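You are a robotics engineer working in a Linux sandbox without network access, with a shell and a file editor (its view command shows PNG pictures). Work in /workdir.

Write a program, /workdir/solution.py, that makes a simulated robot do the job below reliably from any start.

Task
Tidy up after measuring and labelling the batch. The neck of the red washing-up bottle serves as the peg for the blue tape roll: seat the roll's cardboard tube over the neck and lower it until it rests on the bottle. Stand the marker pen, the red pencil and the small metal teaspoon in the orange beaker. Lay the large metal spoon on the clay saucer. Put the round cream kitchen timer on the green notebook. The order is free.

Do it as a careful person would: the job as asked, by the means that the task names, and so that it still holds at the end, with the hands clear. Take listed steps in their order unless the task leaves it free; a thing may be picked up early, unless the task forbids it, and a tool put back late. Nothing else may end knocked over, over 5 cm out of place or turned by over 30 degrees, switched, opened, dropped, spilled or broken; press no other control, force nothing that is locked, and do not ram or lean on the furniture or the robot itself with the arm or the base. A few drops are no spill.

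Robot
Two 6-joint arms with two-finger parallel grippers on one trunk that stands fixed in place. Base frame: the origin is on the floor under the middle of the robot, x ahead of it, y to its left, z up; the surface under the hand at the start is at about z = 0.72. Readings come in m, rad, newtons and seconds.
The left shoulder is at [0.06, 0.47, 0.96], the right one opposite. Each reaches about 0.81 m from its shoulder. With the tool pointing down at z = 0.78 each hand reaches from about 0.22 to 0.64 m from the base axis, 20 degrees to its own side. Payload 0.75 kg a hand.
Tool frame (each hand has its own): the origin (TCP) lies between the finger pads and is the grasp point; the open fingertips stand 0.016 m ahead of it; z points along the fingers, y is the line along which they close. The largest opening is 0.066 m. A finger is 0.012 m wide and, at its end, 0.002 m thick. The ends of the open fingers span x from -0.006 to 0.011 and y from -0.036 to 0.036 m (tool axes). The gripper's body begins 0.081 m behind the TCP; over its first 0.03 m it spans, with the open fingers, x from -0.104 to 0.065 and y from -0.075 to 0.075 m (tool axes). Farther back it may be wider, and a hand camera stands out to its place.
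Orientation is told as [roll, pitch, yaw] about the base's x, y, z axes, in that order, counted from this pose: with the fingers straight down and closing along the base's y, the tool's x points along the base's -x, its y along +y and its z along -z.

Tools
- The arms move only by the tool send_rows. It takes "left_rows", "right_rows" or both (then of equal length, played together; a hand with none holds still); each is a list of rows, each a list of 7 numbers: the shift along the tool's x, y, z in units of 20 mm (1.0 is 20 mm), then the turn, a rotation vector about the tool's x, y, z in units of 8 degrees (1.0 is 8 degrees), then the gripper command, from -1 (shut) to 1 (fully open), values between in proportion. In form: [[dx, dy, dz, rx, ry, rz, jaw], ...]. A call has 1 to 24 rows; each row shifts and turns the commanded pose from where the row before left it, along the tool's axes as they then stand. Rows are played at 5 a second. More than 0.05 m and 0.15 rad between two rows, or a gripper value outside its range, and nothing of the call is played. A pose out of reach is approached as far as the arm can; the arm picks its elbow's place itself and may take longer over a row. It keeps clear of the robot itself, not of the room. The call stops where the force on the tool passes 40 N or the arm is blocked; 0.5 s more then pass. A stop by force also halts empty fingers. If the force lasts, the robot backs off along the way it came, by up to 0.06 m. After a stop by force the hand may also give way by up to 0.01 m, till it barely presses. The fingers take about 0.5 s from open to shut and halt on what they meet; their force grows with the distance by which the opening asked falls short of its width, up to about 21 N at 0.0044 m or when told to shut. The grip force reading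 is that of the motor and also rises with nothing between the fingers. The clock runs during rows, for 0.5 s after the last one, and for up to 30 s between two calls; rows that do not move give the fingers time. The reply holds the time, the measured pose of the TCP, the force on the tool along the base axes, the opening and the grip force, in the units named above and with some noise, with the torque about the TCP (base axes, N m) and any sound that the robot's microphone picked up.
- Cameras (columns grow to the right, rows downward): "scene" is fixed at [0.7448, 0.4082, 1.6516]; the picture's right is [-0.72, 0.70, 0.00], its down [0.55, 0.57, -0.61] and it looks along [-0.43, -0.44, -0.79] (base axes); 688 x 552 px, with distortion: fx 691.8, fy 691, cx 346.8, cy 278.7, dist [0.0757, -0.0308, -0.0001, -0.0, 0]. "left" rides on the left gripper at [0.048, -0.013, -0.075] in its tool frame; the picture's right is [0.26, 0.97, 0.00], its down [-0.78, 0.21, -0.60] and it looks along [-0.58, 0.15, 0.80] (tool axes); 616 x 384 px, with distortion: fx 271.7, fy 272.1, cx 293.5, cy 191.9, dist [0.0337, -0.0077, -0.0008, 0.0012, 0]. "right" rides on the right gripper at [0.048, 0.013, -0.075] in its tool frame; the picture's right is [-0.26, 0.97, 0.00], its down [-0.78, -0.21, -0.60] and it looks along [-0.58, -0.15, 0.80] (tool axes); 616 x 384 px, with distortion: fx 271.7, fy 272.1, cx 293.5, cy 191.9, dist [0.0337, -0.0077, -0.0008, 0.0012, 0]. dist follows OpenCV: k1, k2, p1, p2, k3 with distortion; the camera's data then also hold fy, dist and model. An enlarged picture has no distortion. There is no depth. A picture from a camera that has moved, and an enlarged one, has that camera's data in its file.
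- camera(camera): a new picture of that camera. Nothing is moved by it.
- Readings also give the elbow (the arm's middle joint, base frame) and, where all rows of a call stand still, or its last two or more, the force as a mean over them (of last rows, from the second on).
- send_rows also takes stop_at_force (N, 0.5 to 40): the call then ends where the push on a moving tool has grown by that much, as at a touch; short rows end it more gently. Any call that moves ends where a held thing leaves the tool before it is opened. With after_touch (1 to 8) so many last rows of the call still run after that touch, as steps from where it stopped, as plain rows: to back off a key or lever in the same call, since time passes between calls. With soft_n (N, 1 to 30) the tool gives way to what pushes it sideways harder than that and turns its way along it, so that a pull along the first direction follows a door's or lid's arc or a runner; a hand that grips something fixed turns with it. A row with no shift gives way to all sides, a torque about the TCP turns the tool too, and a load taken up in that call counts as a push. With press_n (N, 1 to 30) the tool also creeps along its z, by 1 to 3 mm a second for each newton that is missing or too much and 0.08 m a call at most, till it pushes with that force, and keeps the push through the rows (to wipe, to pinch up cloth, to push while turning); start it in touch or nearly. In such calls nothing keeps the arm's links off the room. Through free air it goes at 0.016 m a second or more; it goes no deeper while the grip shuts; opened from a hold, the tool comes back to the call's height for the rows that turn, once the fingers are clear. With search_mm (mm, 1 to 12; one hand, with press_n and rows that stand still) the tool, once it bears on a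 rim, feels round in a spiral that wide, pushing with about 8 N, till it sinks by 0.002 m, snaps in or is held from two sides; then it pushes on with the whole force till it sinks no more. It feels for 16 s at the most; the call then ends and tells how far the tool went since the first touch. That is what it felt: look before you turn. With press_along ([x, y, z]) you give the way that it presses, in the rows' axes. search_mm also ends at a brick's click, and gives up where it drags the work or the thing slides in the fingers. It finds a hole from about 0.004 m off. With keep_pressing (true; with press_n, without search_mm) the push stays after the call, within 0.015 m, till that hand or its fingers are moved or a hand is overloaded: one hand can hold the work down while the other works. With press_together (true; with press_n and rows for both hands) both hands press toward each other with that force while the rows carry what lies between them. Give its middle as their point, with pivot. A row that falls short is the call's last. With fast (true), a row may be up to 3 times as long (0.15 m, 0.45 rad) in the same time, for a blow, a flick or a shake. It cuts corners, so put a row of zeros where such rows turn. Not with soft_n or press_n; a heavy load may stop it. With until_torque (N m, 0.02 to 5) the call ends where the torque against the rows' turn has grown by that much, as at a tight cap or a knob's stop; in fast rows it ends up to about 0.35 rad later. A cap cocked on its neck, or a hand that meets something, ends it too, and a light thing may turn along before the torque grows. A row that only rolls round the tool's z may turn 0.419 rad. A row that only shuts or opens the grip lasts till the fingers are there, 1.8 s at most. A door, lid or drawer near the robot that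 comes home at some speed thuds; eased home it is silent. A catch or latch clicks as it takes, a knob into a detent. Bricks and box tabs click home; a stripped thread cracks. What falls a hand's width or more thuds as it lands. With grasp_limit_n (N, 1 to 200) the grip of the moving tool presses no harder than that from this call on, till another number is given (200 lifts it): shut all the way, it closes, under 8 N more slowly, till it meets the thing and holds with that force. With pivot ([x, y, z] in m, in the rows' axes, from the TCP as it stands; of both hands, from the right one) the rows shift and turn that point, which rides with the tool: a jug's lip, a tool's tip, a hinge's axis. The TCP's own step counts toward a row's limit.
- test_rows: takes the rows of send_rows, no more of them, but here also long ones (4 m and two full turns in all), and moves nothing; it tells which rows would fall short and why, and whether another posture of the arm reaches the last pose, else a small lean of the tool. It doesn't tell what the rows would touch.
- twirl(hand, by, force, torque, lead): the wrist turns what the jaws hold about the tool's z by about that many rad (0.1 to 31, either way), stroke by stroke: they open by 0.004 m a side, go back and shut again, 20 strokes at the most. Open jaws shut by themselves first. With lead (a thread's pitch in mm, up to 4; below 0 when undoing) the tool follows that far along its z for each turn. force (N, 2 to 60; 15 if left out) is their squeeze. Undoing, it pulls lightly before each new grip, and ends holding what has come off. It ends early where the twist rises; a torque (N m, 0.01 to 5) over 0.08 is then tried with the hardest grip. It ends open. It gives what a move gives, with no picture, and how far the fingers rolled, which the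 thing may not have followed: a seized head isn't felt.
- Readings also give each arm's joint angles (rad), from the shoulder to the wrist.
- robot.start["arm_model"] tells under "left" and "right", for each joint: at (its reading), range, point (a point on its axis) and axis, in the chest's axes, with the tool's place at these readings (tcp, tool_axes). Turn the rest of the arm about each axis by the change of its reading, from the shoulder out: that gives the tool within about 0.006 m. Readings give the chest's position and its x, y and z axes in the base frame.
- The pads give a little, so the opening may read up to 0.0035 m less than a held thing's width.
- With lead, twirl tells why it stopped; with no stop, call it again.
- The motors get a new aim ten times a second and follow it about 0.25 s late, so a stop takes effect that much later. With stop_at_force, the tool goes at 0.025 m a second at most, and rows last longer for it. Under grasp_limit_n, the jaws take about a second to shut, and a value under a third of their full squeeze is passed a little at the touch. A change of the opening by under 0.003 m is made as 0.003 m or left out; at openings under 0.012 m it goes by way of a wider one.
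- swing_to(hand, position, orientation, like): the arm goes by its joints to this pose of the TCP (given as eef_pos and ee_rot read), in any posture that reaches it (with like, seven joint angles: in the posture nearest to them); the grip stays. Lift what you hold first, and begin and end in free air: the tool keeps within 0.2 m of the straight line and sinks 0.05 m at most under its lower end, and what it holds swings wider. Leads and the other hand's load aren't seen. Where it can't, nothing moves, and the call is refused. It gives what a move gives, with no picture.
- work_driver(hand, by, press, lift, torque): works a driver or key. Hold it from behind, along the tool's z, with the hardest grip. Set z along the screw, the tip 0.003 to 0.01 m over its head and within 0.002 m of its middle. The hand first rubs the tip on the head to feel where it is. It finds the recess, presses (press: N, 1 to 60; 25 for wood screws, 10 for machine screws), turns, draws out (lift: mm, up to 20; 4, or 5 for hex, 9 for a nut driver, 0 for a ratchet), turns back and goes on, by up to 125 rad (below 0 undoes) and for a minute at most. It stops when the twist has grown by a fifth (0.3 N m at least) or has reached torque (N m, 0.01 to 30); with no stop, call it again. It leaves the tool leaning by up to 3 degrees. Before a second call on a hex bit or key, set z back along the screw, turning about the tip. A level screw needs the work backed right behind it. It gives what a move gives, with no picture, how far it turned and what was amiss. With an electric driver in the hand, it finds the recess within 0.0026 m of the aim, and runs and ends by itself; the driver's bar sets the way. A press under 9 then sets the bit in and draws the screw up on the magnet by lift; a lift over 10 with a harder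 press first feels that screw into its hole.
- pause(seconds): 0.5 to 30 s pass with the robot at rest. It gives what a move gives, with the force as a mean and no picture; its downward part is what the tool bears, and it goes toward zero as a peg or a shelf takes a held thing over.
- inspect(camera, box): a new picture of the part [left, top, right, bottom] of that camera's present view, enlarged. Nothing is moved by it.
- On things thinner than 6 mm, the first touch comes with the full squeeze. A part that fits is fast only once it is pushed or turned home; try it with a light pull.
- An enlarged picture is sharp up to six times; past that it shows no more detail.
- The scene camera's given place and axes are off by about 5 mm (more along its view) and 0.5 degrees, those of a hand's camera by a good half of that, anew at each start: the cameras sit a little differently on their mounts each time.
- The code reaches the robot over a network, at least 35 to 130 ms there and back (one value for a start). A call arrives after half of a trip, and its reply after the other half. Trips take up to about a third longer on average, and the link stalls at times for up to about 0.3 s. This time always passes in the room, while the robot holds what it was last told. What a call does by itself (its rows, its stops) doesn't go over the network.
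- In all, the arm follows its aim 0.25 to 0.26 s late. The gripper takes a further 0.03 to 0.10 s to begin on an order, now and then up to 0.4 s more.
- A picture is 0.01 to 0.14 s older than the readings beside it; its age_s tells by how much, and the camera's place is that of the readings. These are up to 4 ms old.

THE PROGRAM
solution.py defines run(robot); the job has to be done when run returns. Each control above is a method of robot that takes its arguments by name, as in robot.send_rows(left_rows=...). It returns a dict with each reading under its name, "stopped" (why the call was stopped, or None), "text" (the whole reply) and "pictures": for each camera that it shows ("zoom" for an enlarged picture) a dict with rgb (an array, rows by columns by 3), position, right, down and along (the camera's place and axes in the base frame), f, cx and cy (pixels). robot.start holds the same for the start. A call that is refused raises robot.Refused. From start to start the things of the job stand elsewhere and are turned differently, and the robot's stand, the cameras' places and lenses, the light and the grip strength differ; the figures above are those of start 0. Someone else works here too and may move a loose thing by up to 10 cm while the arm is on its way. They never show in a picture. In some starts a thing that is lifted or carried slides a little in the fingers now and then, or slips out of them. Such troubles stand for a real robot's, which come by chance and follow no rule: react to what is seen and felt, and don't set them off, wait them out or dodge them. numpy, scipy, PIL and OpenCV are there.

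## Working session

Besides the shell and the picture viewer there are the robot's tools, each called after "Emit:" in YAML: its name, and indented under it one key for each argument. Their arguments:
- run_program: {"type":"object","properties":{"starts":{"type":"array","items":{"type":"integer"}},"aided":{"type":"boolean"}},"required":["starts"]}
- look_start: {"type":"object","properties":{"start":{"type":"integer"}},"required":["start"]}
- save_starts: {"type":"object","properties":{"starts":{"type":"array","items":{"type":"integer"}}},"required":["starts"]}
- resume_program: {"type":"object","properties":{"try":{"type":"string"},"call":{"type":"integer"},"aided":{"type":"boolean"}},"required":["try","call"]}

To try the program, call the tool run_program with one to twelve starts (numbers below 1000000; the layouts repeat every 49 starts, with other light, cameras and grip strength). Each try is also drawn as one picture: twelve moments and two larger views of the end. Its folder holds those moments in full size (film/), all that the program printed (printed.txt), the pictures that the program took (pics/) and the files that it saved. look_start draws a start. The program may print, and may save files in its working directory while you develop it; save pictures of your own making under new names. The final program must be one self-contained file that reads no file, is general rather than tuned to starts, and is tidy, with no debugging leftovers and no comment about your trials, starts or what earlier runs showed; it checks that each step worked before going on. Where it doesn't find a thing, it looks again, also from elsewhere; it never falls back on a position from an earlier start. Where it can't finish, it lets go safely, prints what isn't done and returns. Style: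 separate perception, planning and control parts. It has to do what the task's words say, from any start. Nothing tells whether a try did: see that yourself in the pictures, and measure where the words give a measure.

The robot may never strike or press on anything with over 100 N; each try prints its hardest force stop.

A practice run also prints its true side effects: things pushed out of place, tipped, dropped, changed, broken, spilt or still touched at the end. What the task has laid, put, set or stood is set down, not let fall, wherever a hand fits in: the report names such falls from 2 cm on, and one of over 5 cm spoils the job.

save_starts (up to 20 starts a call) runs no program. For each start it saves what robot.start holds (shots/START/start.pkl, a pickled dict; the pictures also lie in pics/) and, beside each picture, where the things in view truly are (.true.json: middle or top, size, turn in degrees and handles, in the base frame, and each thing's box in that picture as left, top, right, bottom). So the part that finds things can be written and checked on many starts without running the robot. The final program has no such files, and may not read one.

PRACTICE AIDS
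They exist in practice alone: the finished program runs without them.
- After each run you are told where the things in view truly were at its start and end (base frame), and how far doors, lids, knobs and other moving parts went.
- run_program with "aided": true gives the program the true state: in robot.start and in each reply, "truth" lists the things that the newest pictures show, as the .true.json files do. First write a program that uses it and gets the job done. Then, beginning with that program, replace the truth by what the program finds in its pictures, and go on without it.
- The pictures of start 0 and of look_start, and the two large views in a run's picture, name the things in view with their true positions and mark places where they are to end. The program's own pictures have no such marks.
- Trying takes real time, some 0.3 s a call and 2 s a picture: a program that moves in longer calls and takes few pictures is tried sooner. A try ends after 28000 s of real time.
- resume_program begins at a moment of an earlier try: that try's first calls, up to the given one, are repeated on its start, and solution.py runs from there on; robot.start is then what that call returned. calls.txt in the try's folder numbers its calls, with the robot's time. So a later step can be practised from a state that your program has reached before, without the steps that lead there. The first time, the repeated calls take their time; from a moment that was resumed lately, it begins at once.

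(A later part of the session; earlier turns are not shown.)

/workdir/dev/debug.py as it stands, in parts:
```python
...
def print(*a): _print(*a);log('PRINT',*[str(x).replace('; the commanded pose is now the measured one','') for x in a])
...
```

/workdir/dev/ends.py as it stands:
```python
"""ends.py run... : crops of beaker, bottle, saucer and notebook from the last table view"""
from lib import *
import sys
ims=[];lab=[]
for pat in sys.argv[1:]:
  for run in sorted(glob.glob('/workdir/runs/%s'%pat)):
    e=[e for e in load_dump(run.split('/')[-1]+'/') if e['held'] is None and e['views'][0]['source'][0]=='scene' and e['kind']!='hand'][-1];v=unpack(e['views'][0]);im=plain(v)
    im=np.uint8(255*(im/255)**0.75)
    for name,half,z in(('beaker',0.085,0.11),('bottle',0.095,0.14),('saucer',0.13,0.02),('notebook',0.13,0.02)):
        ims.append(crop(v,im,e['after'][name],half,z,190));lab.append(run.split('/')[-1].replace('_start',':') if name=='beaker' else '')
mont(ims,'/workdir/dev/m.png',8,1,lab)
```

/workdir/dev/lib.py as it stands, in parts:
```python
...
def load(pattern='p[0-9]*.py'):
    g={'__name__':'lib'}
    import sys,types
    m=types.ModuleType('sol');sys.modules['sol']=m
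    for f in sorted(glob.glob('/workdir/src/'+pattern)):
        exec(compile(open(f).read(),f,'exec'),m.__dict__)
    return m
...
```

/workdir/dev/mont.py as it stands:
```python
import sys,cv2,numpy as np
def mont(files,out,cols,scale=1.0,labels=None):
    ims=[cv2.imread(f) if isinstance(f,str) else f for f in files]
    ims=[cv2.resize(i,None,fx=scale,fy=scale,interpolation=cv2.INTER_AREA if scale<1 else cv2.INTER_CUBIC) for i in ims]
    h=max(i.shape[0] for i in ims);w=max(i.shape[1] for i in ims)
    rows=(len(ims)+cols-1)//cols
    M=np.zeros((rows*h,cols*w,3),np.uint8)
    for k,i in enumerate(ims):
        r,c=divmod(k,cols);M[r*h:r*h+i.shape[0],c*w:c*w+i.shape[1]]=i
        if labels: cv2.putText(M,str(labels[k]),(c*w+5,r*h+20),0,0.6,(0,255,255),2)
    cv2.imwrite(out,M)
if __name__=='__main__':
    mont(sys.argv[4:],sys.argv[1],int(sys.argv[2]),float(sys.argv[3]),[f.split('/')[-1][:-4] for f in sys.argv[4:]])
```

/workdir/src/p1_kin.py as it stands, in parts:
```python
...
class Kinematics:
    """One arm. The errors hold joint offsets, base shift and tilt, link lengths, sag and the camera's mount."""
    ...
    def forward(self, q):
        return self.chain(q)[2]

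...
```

Emit:
run_program:
  starts: [98,101,102,103,104,106,109,110]
  aided: true

```text
start 98: the program ran to its end; ended at 578 s after 427 calls; force stops 0; side effects: none; picture: runs/044_start98/film.png
truly, at the start (base frame, m): kitchen timer middle [0.396, -0.296, 0.737], turned 14.0 degrees; notebook middle [0.363, -0.448, 0.726], turned -98.0 degrees; spoon middle [0.273, 0.081, 0.729], turned 95.0 degrees; plant saucer middle [0.42, 0.24, 0.734], turned -90.0 degrees; marker pen middle [0.369, -0.088, 0.729], turned -144.0 degrees; orange beaker middle [0.55, -0.12, 0.778], turned -90.0 degrees; pencil middle [0.479, -0.114, 0.724], turned -87.0 degrees; teaspoon middle [0.379, -0.212, 0.727], turned 165.0 degrees; masking tape middle [0.393, 0.06, 0.732], turned -103.0 degrees; washing-up liquid middle [0.597, -0.007, 0.832], turned -125.0 degrees; dial middle [0.396, -0.296, 0.768], turned to 0.0 degrees (shut 0.0, open 355.0)
truly, at the end (base frame, m): kitchen timer middle [0.364, -0.45, 0.75], turned 9.0 degrees; notebook middle [0.363, -0.448, 0.726], turned -98.0 degrees; spoon middle [0.427, 0.204, 0.746], turned 100.0 degrees; plant saucer middle [0.42, 0.24, 0.734], turned -90.0 degrees; marker pen middle [0.528, -0.123, 0.79], turned -120.0 degrees; orange beaker middle [0.55, -0.119, 0.778], turned -90.0 degrees; pencil middle [0.551, -0.109, 0.803], turned -30.0 degrees; teaspoon middle [0.551, -0.107, 0.787], turned -93.0 degrees; masking tape middle [0.596, -0.008, 0.859], turned -134.0 degrees; washing-up liquid middle [0.597, -0.007, 0.832], turned -125.0 degrees; dial middle [0.364, -0.45, 0.781], turned to 0.0 degrees (shut 0.0, open 355.0)
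truly, parts that move: dial turns from 0 (shut) to 355 (open) degrees: 0 at the start, 0 to 0 on the way, 0 at the end
the timer is not where it was
the pencil is not where it was

start 101: the program ran to its end; ended at 561 s after 409 calls; force stops 0; side effects: none; picture: runs/044_start101/film.png
truly, at the start (base frame, m): kitchen timer middle [0.512, -0.241, 0.737], turned -168.0 degrees; notebook middle [0.342, -0.315, 0.726], turned 95.0 degrees; spoon middle [0.248, 0.056, 0.729], turned 88.0 degrees; plant saucer middle [0.42, 0.24, 0.734], turned -90.0 degrees; marker pen middle [0.357, 0.002, 0.729], turned 6.0 degrees; orange beaker middle [0.618, -0.088, 0.778], turned 99.0 degrees; pencil middle [0.34, -0.092, 0.724], turned -15.0 degrees; teaspoon middle [0.38, -0.2, 0.727], turned 0.0 degrees; masking tape middle [0.37, 0.1, 0.732], turned -90.0 degrees; washing-up liquid middle [0.566, 0.087, 0.832], turned -141.0 degrees; dial middle [0.512, -0.241, 0.768], turned to 0.0 degrees (shut 0.0, open 355.0)
truly, at the end (base frame, m): kitchen timer middle [0.34, -0.311, 0.75], turned -104.0 degrees; notebook middle [0.342, -0.315, 0.726], turned 95.0 degrees; spoon middle [0.408, 0.203, 0.746], turned 67.0 degrees; plant saucer middle [0.42, 0.24, 0.734], turned -90.0 degrees; marker pen middle [0.625, -0.09, 0.787], turned -155.0 degrees; orange beaker middle [0.618, -0.088, 0.778], turned 99.0 degrees; pencil middle [0.621, -0.085, 0.805], turned -14.0 degrees; teaspoon middle [0.633, -0.078, 0.79], turned -142.0 degrees; masking tape middle [0.565, 0.088, 0.861], turned -130.0 degrees; washing-up liquid middle [0.566, 0.087, 0.832], turned -141.0 degrees; dial middle [0.34, -0.311, 0.781], turned to 0.0 degrees (shut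 0.0, open 355.0)
truly, parts that move: dial turns from 0 (shut) to 355 (open) degrees: 0 at the start, 0 to 0 on the way, 0 at the end
the teaspoon is not where it was

start 102: the program ran to its end; ended at 514 s after 356 calls; force stops 2, the hardest at 40 N; side effects: none; picture: runs/044_start102/film.png
truly, at the start (base frame, m): kitchen timer middle [0.545, -0.234, 0.737], turned 29.0 degrees; notebook middle [0.363, -0.487, 0.726], turned -143.0 degrees; spoon middle [0.238, 0.041, 0.729], turned -68.0 degrees; plant saucer middle [0.428, 0.263, 0.734], turned 177.0 degrees; marker pen middle [0.446, -0.051, 0.729], turned -112.0 degrees; orange beaker middle [0.574, -0.027, 0.778], turned 64.0 degrees; pencil middle [0.309, -0.183, 0.724], turned 170.0 degrees; teaspoon middle [0.298, -0.262, 0.727], turned -18.0 degrees; masking tape middle [0.41, 0.115, 0.732], turned 0.0 degrees; washing-up liquid middle [0.632, 0.099, 0.832], turned -28.0 degrees
truly, at the end (base frame, m): kitchen timer middle [0.36, -0.485, 0.75], turned 127.0 degrees; notebook middle [0.363, -0.487, 0.726], turned -143.0 degrees; spoon middle [0.436, 0.302, 0.746], turned -99.0 degrees; plant saucer middle [0.428, 0.263, 0.734], turned 177.0 degrees; marker pen middle [0.6, -0.03, 0.791], turned 62.0 degrees; orange beaker middle [0.575, -0.027, 0.778], turned 64.0 degrees; pencil middle [0.556, -0.034, 0.799], turned 66.0 degrees; masking tape middle [0.629, 0.101, 0.858], turned -77.0 degrees; washing-up liquid middle [0.633, 0.098, 0.832], turned -29.0 degrees; dial middle [0.36, -0.485, 0.781], turned to 0.1 degrees (shut 0.0, open 355.0)
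truly, parts that move: dial turns from 0 (shut) to 355 (open) degrees: 0 at the start, 0 to 0.1 on the way, 0.1 at the end
the right arm was stopped: stopped in row 5 (right hand): the force on the tool passed its limit at 40 N (the readings are from after the stop); the commanded pose is now the measured one
the right arm was stopped: stopped in row 4 (right hand): the force on the tool passed its limit at 40 N (the readings are from after the stop); the commanded pose is now the measured one

start 103: the program ran to its end; ended at 544 s after 386 calls; force stops 0; side effects: none; picture: runs/044_start103/film.png
truly, at the start (base frame, m): kitchen timer middle [0.511, -0.165, 0.737], turned 36.0 degrees; notebook middle [0.358, -0.365, 0.726], turned -13.0 degrees; spoon middle [0.256, 0.264, 0.729], turned 101.0 degrees; plant saucer middle [0.401, 0.363, 0.734], turned 95.0 degrees; marker pen middle [0.426, 0.024, 0.729], turned -179.0 degrees; orange beaker middle [0.578, -0.016, 0.778], turned -177.0 degrees; pencil middle [0.261, -0.035, 0.724], turned -98.0 degrees; teaspoon middle [0.339, -0.096, 0.727], turned -94.0 degrees; masking tape middle [0.389, 0.153, 0.732], turned -159.0 degrees; washing-up liquid middle [0.666, 0.095, 0.832], turned -50.0 degrees; dial middle [0.511, -0.165, 0.768], turned to 0.0 degrees (shut 0.0, open 355.0)
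truly, at the end (base frame, m): kitchen timer middle [0.361, -0.365, 0.75], turned -38.0 degrees; notebook middle [0.358, -0.365, 0.726], turned -13.0 degrees; spoon middle [0.389, 0.325, 0.746], turned 73.0 degrees; plant saucer middle [0.401, 0.363, 0.734], turned 95.0 degrees; marker pen middle [0.586, -0.014, 0.787], turned -35.0 degrees; orange beaker middle [0.578, -0.017, 0.778], turned -177.0 degrees; pencil middle [0.579, 0.004, 0.8], turned -139.0 degrees; teaspoon middle [0.589, -0.03, 0.789], turned 141.0 degrees; masking tape middle [0.663, 0.094, 0.86], turned 143.0 degrees; washing-up liquid middle [0.666, 0.095, 0.832], turned -50.0 degrees; dial middle [0.361, -0.365, 0.781], turned to 0.0 degrees (shut 0.0, open 355.0)
truly, parts that move: dial turns from 0 (shut) to 355 (open) degrees: 0 at the start, 0 to 0 on the way, 0 at the end
the spoon is not where it was

start 104: the program ran to its end; ended at 568 s after 406 calls; force stops 0; side effects: none; picture: runs/044_start104/film.png
truly, at the start (base frame, m): kitchen timer middle [0.488, -0.305, 0.737], turned -160.0 degrees; notebook middle [0.33, -0.403, 0.726], turned 169.0 degrees; spoon middle [0.236, 0.116, 0.729], turned 87.0 degrees; plant saucer middle [0.374, 0.26, 0.734], turned -174.0 degrees; marker pen middle [0.382, -0.076, 0.729], turned -179.0 degrees; orange beaker middle [0.558, -0.001, 0.778], turned 21.0 degrees; pencil middle [0.315, -0.026, 0.724], turned 180.0 degrees; teaspoon middle [0.316, -0.221, 0.727], turned 171.0 degrees; masking tape middle [0.355, 0.074, 0.732], turned 145.0 degrees; washing-up liquid middle [0.595, 0.147, 0.832], turned -101.0 degrees; dial middle [0.488, -0.305, 0.768], turned to 0.0 degrees (shut 0.0, open 355.0);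 white bottle cap middle [0.731, -0.307, 1.099], turned -46.0 degrees; big vinegar bottle middle [0.731, -0.307, 0.913], turned -46.0 degrees
truly, at the end (base frame, m): kitchen timer middle [0.329, -0.397, 0.75], turned 147.0 degrees; notebook middle [0.33, -0.403, 0.726], turned 169.0 degrees; spoon middle [0.328, 0.258, 0.746], turned 16.0 degrees; plant saucer middle [0.374, 0.26, 0.734], turned -174.0 degrees; marker pen middle [0.563, -0.001, 0.787], turned 41.0 degrees; orange beaker middle [0.558, -0.001, 0.778], turned 21.0 degrees; pencil middle [0.559, 0.013, 0.809], turned 153.0 degrees; teaspoon middle [0.57, 0.011, 0.789], turned -133.0 degrees; masking tape middle [0.595, 0.145, 0.859], turned -133.0 degrees; washing-up liquid middle [0.595, 0.147, 0.832], turned -102.0 degrees; dial middle [0.329, -0.397, 0.781], turned to 0.0 degrees (shut 0.0, open 355.0)
truly, parts that move: dial turns from 0 (shut) to 355 (open) degrees: 0 at the start, 0 to 0 on the way, 0 at the end
the right arm was stopped: stopped in row 1 (right hand): the held thing left the tool; the commanded pose is now the measured one

start 106: the program ran to its end; ended at 582 s after 407 calls; force stops 0; side effects: none; picture: runs/044_start106/film.png
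truly, at the start (base frame, m): kitchen timer middle [0.472, -0.186, 0.737], turned -175.0 degrees; notebook middle [0.345, -0.325, 0.726], turned -88.0 degrees; spoon middle [0.26, 0.18, 0.729], turned -90.0 degrees; plant saucer middle [0.376, 0.35, 0.734], turned 89.0 degrees; marker pen middle [0.367, 0.074, 0.729], turned -10.0 degrees; orange beaker middle [0.552, 0.028, 0.778], turned -1.0 degrees; pencil middle [0.372, -0.073, 0.724], turned 93.0 degrees; teaspoon middle [0.474, -0.092, 0.727], turned 155.0 degrees; masking tape middle [0.4, 0.173, 0.732], turned -179.0 degrees; washing-up liquid middle [0.5, 0.183, 0.832], turned 90.0 degrees; dial middle [0.472, -0.186, 0.768], turned to 0.0 degrees (shut 0.0, open 355.0)
truly, at the end (base frame, m): kitchen timer middle [0.346, -0.323, 0.75], turned 126.0 degrees; notebook middle [0.345, -0.325, 0.726], turned -88.0 degrees; spoon middle [0.339, 0.332, 0.746], turned 27.0 degrees; plant saucer middle [0.376, 0.35, 0.734], turned 89.0 degrees; marker pen middle [0.547, 0.045, 0.792], turned 163.0 degrees; orange beaker middle [0.552, 0.029, 0.778], turned -1.0 degrees; pencil middle [0.538, 0.024, 0.798], turned -4.0 degrees; teaspoon middle [0.558, 0.038, 0.786], turned -132.0 degrees; masking tape middle [0.501, 0.183, 0.861], turned -160.0 degrees; washing-up liquid middle [0.5, 0.183, 0.832], turned 89.0 degrees; dial middle [0.346, -0.323, 0.781], turned to 0.0 degrees (shut 0.0, open 355.0)
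truly, parts that move: dial turns from 0 (shut) to 355 (open) degrees: 0 at the start, 0 to 0 on the way, 0 at the end
the marker is not where it was

start 109: the program ran to its end; ended at 535 s after 376 calls; force stops 0; side effects: none; picture: runs/044_start109/film.png
truly, at the start (base frame, m): kitchen timer middle [0.542, -0.121, 0.737], turned 146.0 degrees; notebook middle [0.384, -0.361, 0.726], turned 103.0 degrees; spoon middle [0.239, 0.16, 0.729], turned 80.0 degrees; plant saucer middle [0.398, 0.338, 0.734], turned -176.0 degrees; marker pen middle [0.36, 0.044, 0.729], turned -157.0 degrees; orange beaker middle [0.509, 0.033, 0.778], turned -6.0 degrees; pencil middle [0.28, -0.026, 0.724], turned 5.0 degrees; teaspoon middle [0.308, -0.104, 0.727], turned 173.0 degrees; masking tape middle [0.385, 0.169, 0.732], turned -156.0 degrees; washing-up liquid middle [0.568, 0.19, 0.832], turned -119.0 degrees; dial middle [0.542, -0.121, 0.768], turned to 0.0 degrees (shut 0.0, open 355.0)
truly, at the end (base frame, m): kitchen timer middle [0.386, -0.357, 0.75], turned 44.0 degrees; notebook middle [0.384, -0.361, 0.726], turned 103.0 degrees; spoon middle [0.361, 0.345, 0.747], turned 1.0 degrees; plant saucer middle [0.397, 0.339, 0.734], turned -177.0 degrees; marker pen middle [0.505, 0.035, 0.789], turned 67.0 degrees; orange beaker middle [0.509, 0.033, 0.778], turned -6.0 degrees; pencil middle [0.493, 0.02, 0.8], turned 175.0 degrees; teaspoon middle [0.517, 0.046, 0.788], turned -128.0 degrees; masking tape middle [0.566, 0.187, 0.858], turned -138.0 degrees; washing-up liquid middle [0.567, 0.19, 0.832], turned -120.0 degrees; dial middle [0.386, -0.357, 0.781], turned to 0.0 degrees (shut 0.0, open 355.0)
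truly, parts that move: dial turns from 0 (shut) to 355 (open) degrees: 0 at the start, 0 to 0 on the way, 0 at the end
the left arm was stopped: stopped in row 6 (left hand): the held thing left the tool; the commanded pose is now the measured one

start 110: the program ran to its end; ended at 513 s after 362 calls; force stops 0; side effects: none; picture: runs/044_start110/film.png
truly, at the start (base frame, m): kitchen timer middle [0.488, -0.21, 0.737], turned -16.0 degrees; notebook middle [0.295, -0.28, 0.726], turned -135.0 degrees; spoon middle [0.239, 0.223, 0.729], turned 97.0 degrees; plant saucer middle [0.466, 0.349, 0.734], turned -89.0 degrees; marker pen middle [0.246, 0.02, 0.729], turned 103.0 degrees; orange beaker middle [0.62, 0.065, 0.778], turned -80.0 degrees; pencil middle [0.37, 0.075, 0.724], turned -153.0 degrees; teaspoon middle [0.473, -0.086, 0.727], turned -24.0 degrees; masking tape middle [0.391, 0.193, 0.732], turned 177.0 degrees; washing-up liquid middle [0.56, 0.197, 0.832], turned 0.0 degrees; dial middle [0.488, -0.21, 0.768], turned to 0.0 degrees (shut 0.0, open 355.0)
truly, at the end (base frame, m): kitchen timer middle [0.292, -0.28, 0.75], turned 47.0 degrees; notebook middle [0.295, -0.28, 0.726], turned -135.0 degrees; spoon middle [0.427, 0.338, 0.746], turned 8.0 degrees; plant saucer middle [0.466, 0.349, 0.734], turned -89.0 degrees; marker pen middle [0.612, 0.056, 0.789], turned 58.0 degrees; orange beaker middle [0.62, 0.065, 0.778], turned -80.0 degrees; pencil middle [0.637, 0.07, 0.799], turned 160.0 degrees; teaspoon middle [0.595, 0.049, 0.791], turned 35.0 degrees; masking tape middle [0.56, 0.186, 0.857], turned 175.0 degrees; washing-up liquid middle [0.561, 0.193, 0.832], turned 7.0 degrees; dial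 middle [0.292, -0.28, 0.781], turned to 0.0 degrees (shut 0.0, open 355.0)
truly, parts that move: dial turns from 0 (shut) to 355 (open) degrees: 0 at the start, 0 to 0 on the way, 0 at the end
```

```bash
cd /workdir; cut -c1-190 runs/044_start102/log.txt | head -34; for s in 104 109; do echo == $s; grep -B6 -A6 "PRINT" runs/044_start$s/log.txt | cut -c1-170; done; echo == 110; grep -A9 "PLAN tape" runs/044_start110/log.txt | cut -c1-170;  grep -h "confirm tape" runs/04[34]*/log.txt | cut -c1-60; cd dev; python ends.py '044_*'
```

```text
  34    retake left moved -0,-0,-1
 222 PLAN timer  right 0.3 [0.08 0.58 0.72]
 246    shut call 77 w 61.1 tcp 542,-233,27
 249    take call 78 w 61.1 true 542,-233,41 yaw 28.0 tilt 0 
 264   #4 in hand 0.91 resid -2,3,-25 tilt+2 -> shift 4,-0,9 swing -1 resid -1,5,-16 tilt+1
 281 PRINT the right arm was stopped: stopped in row 5 (right hand): the force on the tool passed its limit at 40 N (the readings are from after the stop)
 283 PLAN timer  right 0.0 [0.13 0.31 0.73]
 285    retake right moved -1,-0,-1
 304   #6 in hand 0.46 resid -0,-1,-16 tilt-1
 321 PRINT the right arm was stopped: stopped in row 4 (right hand): the force on the tool passed its limit at 40 N (the readings are from after the stop)
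 323 PLAN timer  right 0.0 [0.21 0.95 0.17]
 325    retake right moved -1,0,-1
 330   #8 in hand 0.85 resid -1,-3,-15 tilt+1 -> shift 14,0,8 swing -1 resid -4,2,0 tilt-0
 347    lower -1/4 -1/4 -1/4 -2/4 1/11 miss 1,-0,1
 352    set_down call 126 w  true 360,-485,30 yaw 127.0 tilt 0 thought 362,-483,43
 363   #10 confirm timer 0.82 at 361,-484,13 yaw 38 moved 1.0  
 364 PLAN tape  left 1.3 [0.1  0.98 0.75]
 390    shut call 148 w 20.5 tcp 387,156,27
 393    take call 149 w 18.9 true 415,117,60 yaw 5.0 tilt 6 
 406   #13 in hand 0.87 resid 7,-6,-3 tilt+12 -> shift -4,3,0 swing 2 resid 3,-6,-6 tilt+14
 425    lower 0/5 -1/5 -1/5 6/8 miss 1,-1,5
 430    set_down call 170 w  true 629,101,138 yaw -77.0 tilt 14 thought 634,101,140
 445   #15 confirm tape  tilt 14 0.83 at 634,104,128 yaw 157 moved 9.1  true 629,101,138 yaw -77.0 tilt 14
 450 PLAN spoon  left 1.6 [0.28 0.28 1.  ]
 462   #16 track spoon here 0.70/1.7 other 0.75 by 2 at 239,41,0 yaw -67 moved 1.7  
 472   #17 track spoon here 0.69/1.5 other 0.72 by 1 at 239,41,0 yaw -67 moved 0.2  
 482    shut call 202 w 6.4 tcp 241,43,19
 484    take call 203 w 6.4 true 240,42,59 yaw -66.0 tilt 1 
 494   #18 in hand 0.91 resid 0,1,0 tilt+3
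 510    lower 0/5 -0/6 -0/5 -1/5 miss -0,-1,-1
 514    set_down call 222 w  true 436,302,26 yaw -99.0 tilt 9 thought 436,303,23
 527   #20 confirm spoon 0.82 at 438,312,15 yaw -99 moved 8.9  true 436,302,26 yaw -99.0 tilt 9
 533 PLAN teaspoon  right 0.8 [0.39 0.47 0.  ]
 556    shut call 247 w 8.3 tcp 252,-246,16
== 104
 559   #21 track beaker here 0.90/0.9 other 0.89 by 1 at 558,-3,0 yaw 0 moved 0.7  
 567    lower -0/2 -1/3 -2/4 -1/5 miss 0,-0,-1
 571    set_down call 247 w  true 570,11,69 yaw -134.0 tilt 69 thought 570,7,70
 591 PLAN marker  right 2.3 [0.47 0.41 0.03]
 624    shut call 277 w 19.2 tcp 325,-80,19
 627    take call 278 w 9.1 true 370,-68,18 yaw -177.0 tilt 29 
 629 PRINT the right arm was stopped: stopped in row 1 (right hand): the held thing left the tool
 632    retake right moved -0,-0,-1
 650   #25 track marker here 0.05/0.6 other 0.91 by 16 at 371,-69,0 yaw -179 moved 16.0  true 370,-66,8 yaw -178.0 tilt 36
 681   #26 refine marker s 0.82/2.1 at 371,-69,0 yaw -179 moved 0.2  
 687 PLAN marker  right 2.3 [0.53 0.45 0.45]
 719    shut call 330 w 18.2 tcp 315,-69,19
 722    take call 331 w 18.2 true 369,-66,56 yaw -179.0 tilt 37 
== 109
 277    lower 0/3 0/4 0/4 -0/5 1/6 miss 1,0,1
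 282    set_down call 112 w  true 386,-357,30 yaw 44.0 tilt 0 thought 386,-354,43
 294   #6 confirm timer 0.78 at 386,-355,13 yaw 104 moved 1.3  
 296 PLAN tape  left 1.0 [0.16 0.99 0.64]
 322    shut call 134 w 20.4 tcp 344,194,26
 324    take call 135 w 18.7 true 386,173,61 yaw -152.0 tilt 7 
 328 PRINT the left arm was stopped: stopped in row 6 (left hand): the held thing left the tool
 331    retake left moved -0,-0,-2
 345   #9 track tape here -0.03/0.7 other 0.93 by 49 at 412,211,0 yaw 0 moved 49.1  true 413,210,12 yaw -118.0 tilt 0
 376   #10 refine tape s 0.77/1.9 at 412,211,0 yaw 0 moved 0.2  
 379 PLAN tape  left 1.0 [0.17 0.98 0.76]
 406    shut call 177 w 19.6 tcp 372,233,26
 409    take call 178 w 18.3 true 412,211,61 yaw -115.0 tilt 2 
== 110
 311 PLAN tape  left 1.3 [0.59 0.01 0.63]
 330   #8 track tape here 0.90/1.1 other 0.91 by 1 at 389,192,0 yaw 0 moved 0.4  
 336    shut call 120 w 18.0 tcp 416,153,26
 339    take call 121 w 18.0 true 392,189,62 yaw 179.0 tilt 0 
 349   #9 in hand 0.99 resid 1,-2,-2 tilt+0 -> shift 1,-1,1 swing 1 resid -0,-1,-0 tilt+1
 350   #9 track bottle here 0.30/0.3 other 0.58 by 78 at 573,198,0 yaw 4 moved 77.9  true 560,197,112 yaw 0.0 tilt 0
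 350 PLAN tape  left 0.8 [0.74 0.15 0.95]
 355   #10 in hand 0.99 resid 15,-1,1 tilt-0
 374    lower 1/4 2/5 2/4 2/4 miss 0,-1,1
 380    set_down call 143 w  true 560,186,137 yaw 175.0 tilt 27 thought 573,198,140
 402   #12 confirm tape  tilt 27 0.91 at 559,191,128 yaw 3 moved 22.6  true 560,186,137 yaw 175.0 tilt 27
 405 PLAN spoon  left 1.4 [0.68 0.73 0.48]
 419   #13 track spoon here 0.71/1.4 other 0.76 by 1 at 236,223,0 yaw 97 moved 0.8  
 427   #14 track spoon here 0.67/1.3 other 0.68 by 0 at 236,223,0 yaw 97 moved 0.2  
 434    shut call 176 w 8.8 tcp 244,181,19
 437    take call 177 w 1.7 true 243,225,58 yaw 86.0 tilt 73 
 357   #11 confirm tape 0 tilt 2 0.78 at 571,42,128 yaw 134 
 343   #11 confirm tape 0 tilt 2 0.91 at 589,232,128 yaw 40 
 324   #11 confirm tape 0 tilt 1 0.92 at 635,97,128 yaw 174 
 366   #11 confirm tape 0 tilt 3 0.79 at 498,181,128 yaw 85 
 368   #12 confirm tape 0 tilt 2 0.88 at 628,209,128 yaw 112
 396   #15 confirm tape 0 tilt 0 0.93 at 604,128,128 yaw 10 
 421   #11 confirm tape 0 tilt 1 0.83 at 561,89,128 yaw 35 m
 445   #15 confirm tape  tilt 14 0.83 at 634,104,128 yaw 157
 425   #14 confirm tape 0 tilt 4 0.87 at 658,96,128 yaw 122 
 402   #11 confirm tape 0 tilt 7 0.91 at 596,143,128 yaw 85 
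 409   #12 confirm tape 0 tilt 0 0.92 at 498,182,128 yaw 98 
 454   #15 confirm tape  tilt 13 0.90 at 566,190,128 yaw 55 
 402   #12 confirm tape  tilt 27 0.91 at 559,191,128 yaw 3 m
 432   #16 confirm tape 0 tilt 4 0.90 at 602,-10,128 yaw 67 
```

View /workdir/dev/m.png

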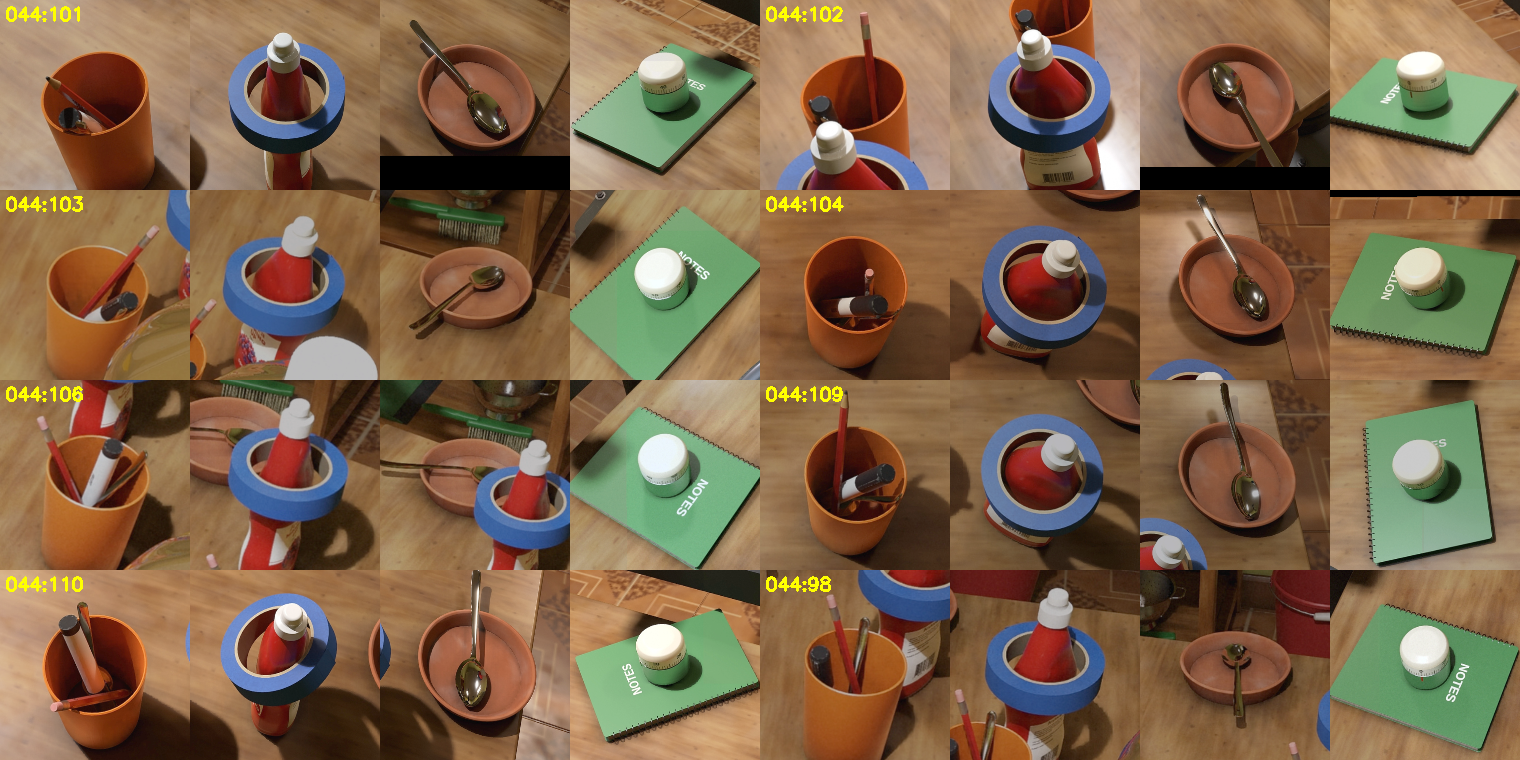

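```bash
cd /workdir/dev; cat show.py; cat > t60.py <<'EOF'
from lib import *
L=pickle.load(open('/workdir/runs/044_start102/lags.pkl','rb'))
K=Kinematics(np.array([0.06,-0.47,0.96]))
for e in L:
    if e['side']=='right' and 78<=e['call']<=128:
        print(e['call'],len(e['aims']),'from',np.round(K.forward(e['q0'])[:3,3]*1000),'aim',np.round(K.forward(e['aims'][-1])[:3,3]*1000),'at',np.round(K.forward(e['q'])[:3,3]*1000),'F',e['F'],'STOP' if e['stopped'] else '',np.round(e['q'],2))
EOF
python t60.py; python show.py 044_start110:9,10,11:bottle:0.16
```

```text
"""show.py run:dumps:thing[:half[:p]] ...  -> m.png (p = plain, without outlines)"""
from lib import *
import sys
SH=all_shapes();ims=[];lab=[];C={}
for a in sys.argv[1:]:
    run,ns,name,*r=a.split(':')
    if run not in C: C[run]=load_dump(run)
    for n in map(int,ns.split(',')):
        e=C[run][n];P=dict(e.get('after',e['poses']))
        if 'in_hand' in e: P[e['held']]=e['in_hand']
        T=P.get(name,e['poses'].get(name))
        for p in e['views'][:2]:
            v=unpack(p);im=plain(v)
            if len(r)<2:
                for m in {name,e['held']}|{g for g,h in e['hosts'].items() if h==name}:
                    if m in P: draw(v,SH[m],P[m],im)
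            hand=v.source[0]!='scene'
            ims.append(cv2.resize(im[:,116:500],(350,350)) if hand else crop(v,im,T,float(r[0]) if r else 0.11,SH[name].height*0.6,350));lab.append('%s#%d'%(run[4:],n))
mont(ims,'m.png',min(4,len(ims)),1,lab)
78 8 from [ 538. -231.  747.] aim [ 541. -232.  814.] at [ 538. -232.  795.] F [12.4, 6.6, -13.5]  [ 0.45  0.58  1.9  -0.39 -0.09  0.4 ]
79 8 from [ 538. -232.  795.] aim [ 549. -301.  870.] at [ 542. -301.  847.] F [4.5, 1.5, -9.6]  [ 0.39  0.42  1.85 -0.42  0.34  1.02]
80 14 from [ 542. -301.  847.] aim [ 381. -463.  831.] at [ 380. -459.  820.] F [10.6, 4.1, -10.8]  [ 0.36  0.39  2.07 -0.62  1.09  2.42]
81 2 from [ 380. -459.  820.] aim [ 359. -485.  828.] at [ 363. -478.  826.] F [1.9, 1.1, 2.5]  [ 0.36  0.41  2.08 -0.66  1.21  2.62]
84 3 from [ 363. -478.  826.] aim [ 368. -478.  849.] at [ 363. -477.  838.] F [-2.0, 0.3, -12.4]  [ 0.36  0.37  2.08 -0.64  1.22  2.59]
85 4 from [ 363. -477.  838.] aim [ 366. -479.  815.] at [ 364. -475.  815.] F [-7.4, -1.5, 3.9]  [ 0.36  0.44  2.08 -0.64  1.17  2.63]
88 3 from [ 364. -475.  815.] aim [ 367. -479.  806.] at [ 365. -475.  806.] F [-7.3, -2.1, 4.4]  [ 0.36  0.46  2.08 -0.65  1.15  2.64]
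89 3 from [ 365. -475.  806.] aim [ 363. -480.  796.] at [ 364. -475.  796.] F [-0.6, 1.6, 5.2]  [ 0.36  0.49  2.07 -0.66  1.14  2.66]
90 3 from [ 364. -475.  796.] aim [ 362. -480.  787.] at [ 363. -475.  788.] F [-2.5, 0.6, 4.5]  [ 0.35  0.51  2.07 -0.66  1.11  2.67]
91 3 from [ 363. -475.  788.] aim [ 362. -481.  778.] at [ 365. -477.  786.] F [-10.3, -0.4, 21.2]  [ 0.35  0.52  2.08 -0.68  1.11  2.69]
92 5 from [ 365. -477.  786.] aim [ 367. -479.  770.] at [ 366. -477.  785.] F [0.6, 2.9, 4.5] STOP [ 0.36  0.53  2.07 -0.68  1.11  2.69]
93 3 from [ 366. -477.  785.] aim [ 367. -478.  816.] at [ 366. -478.  808.] F [10.9, 3.1, -13.4]  [ 0.36  0.46  2.08 -0.68  1.15  2.66]
95 12 from [ 365. -478.  807.] aim [ 382. -494.  863.] at [ 374. -494.  848.] F [-1.0, -0.1, -11.9]  [ 0.12  0.35  1.94 -0.34  1.27  1.11]
96 22 from [ 374. -494.  848.] aim [ 353. -484.  830.] at [ 350. -483.  827.] F [-11.5, 2.6, 0.7]  [-0.18  0.43  1.93  0.21  1.34 -1.61]
97 9 from [ 350. -483.  827.] aim [ 363. -491.  837.] at [ 359. -491.  834.] F [-12.2, 5.1, 0.8]  [-0.33  0.47  1.91  0.41  1.4  -2.66]
100 1 from [ 359. -491.  834.] aim [ 365. -491.  847.] at [ 360. -491.  835.] F [14.3, -4.6, -8.3]  [-0.33  0.46  1.91  0.41  1.39 -2.66]
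101 3 from [ 360. -491.  835.] aim [ 362. -488.  814.] at [ 360. -490.  813.] F [3.0, -2.9, 3.6]  [-0.33  0.51  1.92  0.42  1.34 -2.69]
104 3 from [ 360. -490.  813.] aim [ 361. -489.  805.] at [ 359. -489.  804.] F [-5.6, 1.4, 3.6]  [-0.33  0.54  1.92  0.42  1.32 -2.69]
105 3 from [ 359. -489.  804.] aim [ 364. -491.  797.] at [ 360. -490.  795.] F [-10.8, 4.1, 4.8]  [-0.33  0.56  1.91  0.42  1.3  -2.7 ]
106 3 from [ 360. -490.  795.] aim [ 363. -491.  788.] at [ 359. -490.  786.] F [-9.3, 2.8, 5.5]  [-0.33  0.59  1.91  0.42  1.28 -2.71]
107 2 from [ 359. -490.  786.] aim [ 365. -490.  779.] at [ 360. -490.  784.] F [-18.1, 1.2, 24.3]  [-0.33  0.6   1.91  0.42  1.28 -2.71]
108 4 from [ 360. -490.  784.] aim [ 365. -489.  770.] at [ 361. -489.  784.] F [8.4, -1.5, 1.6] STOP [-0.33  0.6   1.9   0.43  1.28 -2.71]
109 3 from [ 361. -489.  784.] aim [ 363. -490.  816.] at [ 360. -490.  808.] F [7.9, -1.9, -11.6]  [-0.33  0.53  1.91  0.42  1.33 -2.69]
111 2 from [ 360. -490.  808.] aim [ 366. -493.  849.] at [ 359. -491.  834.] F [-1.6, 1.9, -11.3]  [-0.33  0.47  1.91  0.41  1.39 -2.66]
114 4 from [ 359. -491.  834.] aim [ 360. -485.  863.] at [ 357. -486.  851.] F [12.8, -6.2, -8.8]  [-0.32  0.4   1.93  0.41  1.41 -2.64]
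115 3 from [ 357. -486.  851.] aim [ 358. -483.  828.] at [ 357. -485.  828.] F [3.0, -2.2, 5.1]  [-0.32  0.46  1.94  0.41  1.35 -2.66]
118 3 from [ 357. -485.  828.] aim [ 358. -483.  820.] at [ 357. -485.  818.] F [2.2, -1.3, 4.3]  [-0.32  0.49  1.94  0.42  1.33 -2.67]
119 2 from [ 357. -485.  818.] aim [ 358. -484.  811.] at [ 357. -485.  809.] F [1.9, -0.9, 4.2]  [-0.32  0.51  1.94  0.42  1.31 -2.68]
120 2 from [ 357. -485.  809.] aim [ 359. -485.  802.] at [ 357. -485.  801.] F [-0.1, 1.3, 4.5]  [-0.32  0.53  1.94  0.42  1.29 -2.69]
121 3 from [ 357. -485.  801.] aim [ 358. -485.  793.] at [ 356. -485.  791.] F [0.6, -0.1, 3.8]  [-0.32  0.56  1.94  0.43  1.26 -2.7 ]
122 2 from [ 356. -485.  791.] aim [ 363. -487.  785.] at [ 358. -486.  784.] F [-8.7, 2.0, 10.9]  [-0.32  0.57  1.94  0.43  1.25 -2.71]
123 1 from [ 358. -486.  784.] aim [ 361. -487.  786.] at [ 358. -486.  784.] F [-8.9, 1.8, 9.3]  [-0.32  0.57  1.94  0.43  1.24 -2.71]
124 2 from [ 358. -486.  784.] aim [ 361. -487.  786.] at [ 358. -486.  785.] F [5.3, -2.3, -1.0]  [-0.32  0.57  1.94  0.43  1.25 -2.71]
125 5 from [ 358. -486.  785.] aim [ 375. -505.  821.] at [ 368. -501.  807.] F [-2.2, 2.2, -8.7]  [-0.34  0.55  1.87  0.39  1.34 -2.69]
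126 5 from [ 368. -501.  807.] aim [ 387. -524.  849.] at [ 380. -521.  835.] F [-1.8, 1.6, -8.9]  [-0.38  0.52  1.79  0.37  1.45 -2.66]
127 20 from [ 380. -521.  835.] aim [ 196. -471. 1080.] at [ 199. -471. 1079.] F [8.1, -2.7, 6.6]  [-0.  -0.9  2.2 -0.   1.6 -0. ]
```

View /workdir/dev/m.png

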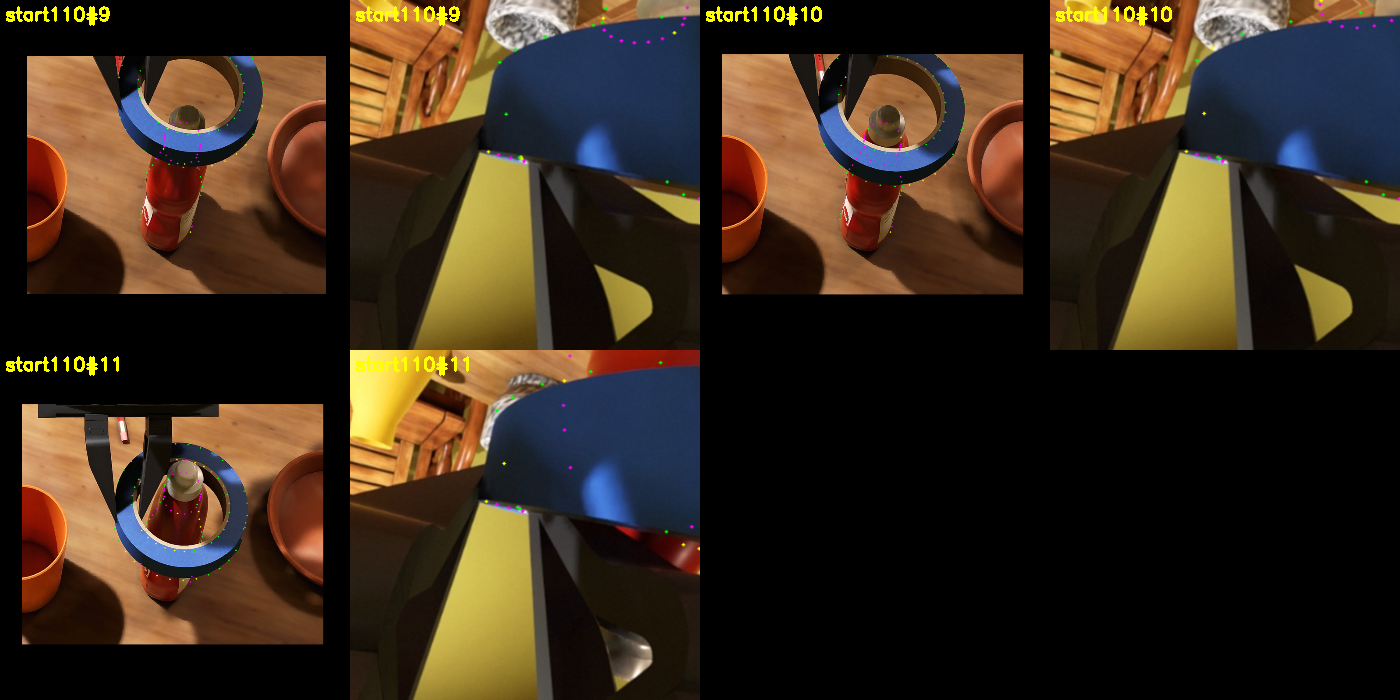

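```bash
cd /workdir; sed -n 1,175p src/p2_view.py; grep -h "track \(bottle\|beaker\|saucer\|notebook\)" runs/0[2-4][0-9]*/log.txt | awk '{for(i=1;i<=NF;i++) if($i=="moved" && $(i+1)>4) print}' | cut -c1-150 | tail -50
```

```text
# ======================================================================================
# Perception: cameras
# ======================================================================================

def told_pose(picture):
    """A camera's pose as its picture reports it."""
    axes = np.array([picture["right"], picture["down"], picture["along"]], float).T
    return pose(Rotation.from_matrix(axes).as_matrix(), picture["position"])


def meet_plane(T, rays, z):
    """Where rays, given in the frame of a camera with pose T, meet a level plane."""
    d = rays @ T[:3, :3].T
    return T[:3, 3] + d * ((z - T[2, 3]) / np.minimum(d[..., 2], -1e-3))[..., None]


class View:
    """A picture with its lens, the best known pose of its camera and how far out (cm) each pixel sees."""

    TONES = np.int16(1000 * np.log(np.arange(256) + 12))
    any_colour = False      # whether an edge counts whatever colours meet at it

    def __init__(self, picture, T):
        self.rgb, self.T = picture["rgb"], T
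        self.focal = np.array([picture["f"], picture.get("fy", picture["f"])])
        self.centre = np.array([picture["cx"], picture["cy"]])
        self.lens = np.array(picture.get("dist", np.zeros(5)), float)
        self.size = np.array(self.rgb.shape[1::-1])
        self.tones = cv2.GaussianBlur(self.TONES[self.rgb], (0, 0), 0.7)
        self.range = ((self.rgb[..., 0] > 0) | ("dist" in picture)) * np.uint8(255)

    @property
    def eye(self):
        return self.T[:3, 3]

    def project(self, points):
        """Pixels of points in the base frame; what is behind or far beside the camera lands outside."""
        x, y, z = np.float32(self.T[:3, :3].T) @ (np.float32(points).reshape(-1, 3) - np.float32(self.eye)).T
        ahead = z > 0.3 * np.sqrt(x * x + y * y)
        z[~ahead] = 1
        x, y = x / z, y / z
        if self.lens.any():
            k1, k2, p1, p2 = self.lens[:4].tolist()
            r2 = np.minimum(x * x + y * y, 3)
            gain = 1 + r2 * (k1 + k2 * r2) + 2 * p1 * y + 2 * p2 * x
            x, y = x * gain + p2 * r2, y * gain + p1 * r2
        pixels = np.stack([v * float(f) + float(c) for v, f, c in zip((x, y), self.focal, self.centre)], -1)
        pixels[~ahead] = -1e3
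        return pixels.reshape(points.shape[:-1] + (2,))

    def rays(self, pixels):
        """Unit directions in the base frame through pixels (n, 2)."""
        flat = cv2.undistortPoints(((pixels - self.centre) / self.focal)[:, None], np.eye(3), self.lens)[:, 0]
        return unit(np.c_[flat, np.ones(len(flat))]) @ self.T[:3, :3].T

    def hide(self, balls):
        """Mask what these balls (x, y, z, radius) cover."""
        offset = balls[:, :3] - self.eye
        apart = norm(offset) > balls[:, 3] + 0.01
        spread = np.arcsin(balls[apart, 3] / norm(offset[apart])) + 4 / self.focal[0]
        columns, rows = np.meshgrid(*(np.arange(2, n, 4) for n in self.size))
        rays = np.float32(self.rays(np.c_[columns.ravel(), rows.ravel()]))
        free = np.ones(len(rays), np.uint8)
        for direction, limit in zip(np.float32(unit(offset[apart])), np.float32(np.cos(spread))):
            free &= rays @ direction < limit
        self.range *= cv2.resize(free.reshape(rows.shape), tuple(self.size), interpolation=cv2.INTER_NEAREST)

    def cover(self, points):
        """The pixels within the outline of a convex solid, given by its outer points."""
        pixels, cover = self.project(points), np.zeros(self.range.shape, np.uint8)
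        if (pixels[:, 0] > -999).all():
            cv2.fillConvexPoly(cover, cv2.convexHull(np.int32(pixels)), 1)
        return cover

    def blocked_by(self, solids):
        """This view without what lies in or behind some solids."""
        view = copy(self)
        view.range = self.range.copy()
        for points in solids:
            cover = self.cover(points)
            left, top, width, height = cv2.boundingRect(cover)
            part = np.s_[top:top + height, left:left + width]
            nearest = np.uint8(100 * norm(points[:, :2] - self.eye[:2]).min())
            np.minimum(view.range[part], nearest, out=view.range[part], where=cover[part] > 0)
        return view

    def colour_blind(self):
        view = copy(self)
        view.any_colour = True
        return view

    def since(self, earlier):
        """This scene view less an earlier one, so that only what has changed has edges."""
        view, scale, size = self.colour_blind(), self.focal / earlier.focal, tuple(self.size)
        warp = np.c_[np.diag(scale), self.centre - earlier.centre * scale]
        view.tones = self.tones - cv2.warpAffine(earlier.tones, warp, size)
        view.range = self.range * (cv2.warpAffine(earlier.range, warp, size, flags=cv2.INTER_NEAREST) > 0)
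        return view

    def sample(self, image, points):
        """An image of this view read at points (..., 3), and whether each point can be seen."""
        shape = points.shape[:-1]
        pixels = self.project(points).reshape(-1, 2)
        padded = np.pad(pixels, ((0, -len(pixels) % 1024), (0, 0))).reshape(-1, 1024, 2)
        values = cv2.remap(image, padded, None, cv2.INTER_LINEAR, borderMode=cv2.BORDER_REPLICATE)
        limit = cv2.remap(self.range, padded, None, cv2.INTER_NEAREST).ravel()[:len(pixels)].reshape(shape)
        values = values.reshape((-1,) + image.shape[2:])[:len(pixels)]
        out = np.hypot(points[..., 0] - float(self.eye[0]), points[..., 1] - float(self.eye[1]))
        return values.reshape(shape + image.shape[2:]), 100 * out < limit

    def tones_at(self, points):
        """The logarithms of red, green and blue at points, and whether each point can be seen."""
        tones, seen = self.sample(self.tones, points)
        return tones * np.float32(0.001), seen

    def sees(self, points):
        return self.sample(self.range, points)[1]


def stitched(pictures):
    """One picture from overlapping enlarged parts of a camera's view, brought to one scale and one exposure."""
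    focal = pictures[0]["f"]
    scales = [focal / p["f"] for p in pictures]
    centres = [np.multiply([p["cx"], p["cy"]], s) for p, s in zip(pictures, scales)]
    centre = np.max(centres, axis=0)
    size = np.max([centre - c + np.multiply(p["rgb"].shape[1::-1], s) for p, c, s in zip(pictures, centres, scales)], 0)
    canvas = np.zeros((int(size[1]), int(size[0]), 3), np.float32)
    for picture, own_centre, scale in zip(pictures, centres, scales):
        part = cv2.warpAffine(np.maximum(picture["rgb"], 1), np.c_[np.eye(2) * scale, centre - own_centre],
                              canvas.shape[1::-1], np.zeros(canvas.shape, np.uint8), cv2.INTER_LINEAR, cv2.BORDER_TRANSPARENT)
        covered = part[..., 0] > 0
        shared = covered & (canvas[..., 0] > 0)
        gain = canvas[shared].mean(0) / part[shared].mean(0) if shared.sum() > 500 else 1.0
        canvas[covered] = part[covered] * gain
    canvas *= 255 / max(np.percentile(canvas[::8, ::8], 99.9), 255)
    return dict(pictures[0], rgb=np.uint8(np.ceil(np.minimum(canvas, 255, out=canvas), out=canvas)), cx=centre[0], cy=centre[1])


def raster(low, high, step, z=TABLE):
    """Points (rows, columns, 3) on a level plane."""
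    x, y = np.meshgrid(*(np.arange(a, b, step) for a, b in zip(low, high)), indexing="ij")
    return np.dstack([x, y, np.full(x.shape, z)])


def blur(image, seen, sigma):
    """Gaussian mean over the pixels that are seen."""
    mask = seen.astype(np.float32)
    share = np.maximum(cv2.GaussianBlur(mask, (0, 0), sigma), 1e-3)
    if image.ndim == 3:
        mask, share = mask[..., None], share[..., None]
    return cv2.GaussianBlur(image.astype(np.float32) * mask, (0, 0), sigma) / share


def changes(view, earlier, points):
    """At which points a scene view differs from an earlier one by more than a soft shadow, and which of them both show."""
    feet = meet_plane(view.T, apply(inverse(view.T), points), TABLE)[:, :2]
    low = feet.min(0) - 0.012
    plane = raster(low, feet.max(0) + 0.012, 0.001)
    now, then = (cv2.GaussianBlur(tones, (0, 0), 1) - cv2.GaussianBlur(tones, (0, 0), 3)
                 for tones in (each.tones_at(plane)[0] for each in (view, earlier)))
    apart, together = (cv2.GaussianBlur(power.sum(2), (0, 0), 2) for power in ((now - then) ** 2, now ** 2 + then ** 2))
    return (apart > 0.45 * together + 0.002)[tuple(np.int32((feet - low) / 0.001).T)], view.sees(points) & earlier.sees(points)


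# ======================================================================================
# Perception: where the hands truly are
# ======================================================================================

class GrainMap:
    """The table's wood grain as the scene camera sees it. Hand pictures are matched against it."""

    HALF, STEP = 16, 0.001

 248   #9 track bottle here 0.46/0.3 other 0.60 by 12 at 624,200,0 yaw 105 moved 11.8  true 632,211,113 yaw -74.0 tilt 0
 705   #31 track beaker here 0.30/0.4 other 0.74 by 22 at 595,-67,0 yaw 0 moved 21.9  true 600,-67,58 yaw -47.0 tilt 0
 767   #35 track beaker here 0.58/0.4 other 0.79 by 16 at 504,-55,0 yaw 0 moved 15.8  true 505,-55,58 yaw -98.0 tilt 0
 298   #9 track bottle here 0.52/0.6 other 0.92 by 5 at 523,-10,0 yaw 130 moved 5.0  true 521,-5,113 yaw -45.0 tilt 3
 337   #11 track bottle here 0.26/0.3 other 0.81 by 4 at 519,-9,0 yaw 130 moved 4.2  true 516,-10,112 yaw -46.0 tilt 0
 443   #20 track beaker here 0.69/0.8 other 0.82 by 7 at 583,-8,0 yaw 0 moved 6.8  true 578,-16,58 yaw -177.0 tilt 0
 470   #21 track beaker here 0.45/0.4 other 0.99 by 7 at 578,-13,0 yaw 0 moved 7.3  true 578,-17,58 yaw -177.0 tilt 0
 613   #25 track beaker here 0.49/0.9 other 0.92 by 10 at 642,-90,0 yaw 0 moved 10.4  true 641,-89,58 yaw 159.0 tilt 0
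 734   #30 track beaker here 0.71/0.5 other 0.98 by 5 at 504,-70,0 yaw 0 moved 4.8  true 504,-70,58 yaw -91.0 tilt 0
 432   #18 track saucer at 415,238,0 yaw 0 moved 5.3  true 420,240,14 yaw -90.0 tilt 0
 362   #9 track bottle here 0.68/0.6 other 0.87 by 6 at 498,179,0 yaw 97 moved 6.1  true 500,183,112 yaw 90.0 tilt 0
 350   #9 track bottle here 0.30/0.3 other 0.58 by 78 at 573,198,0 yaw 4 moved 77.9  true 560,197,112 yaw 0.0 tilt 0
```

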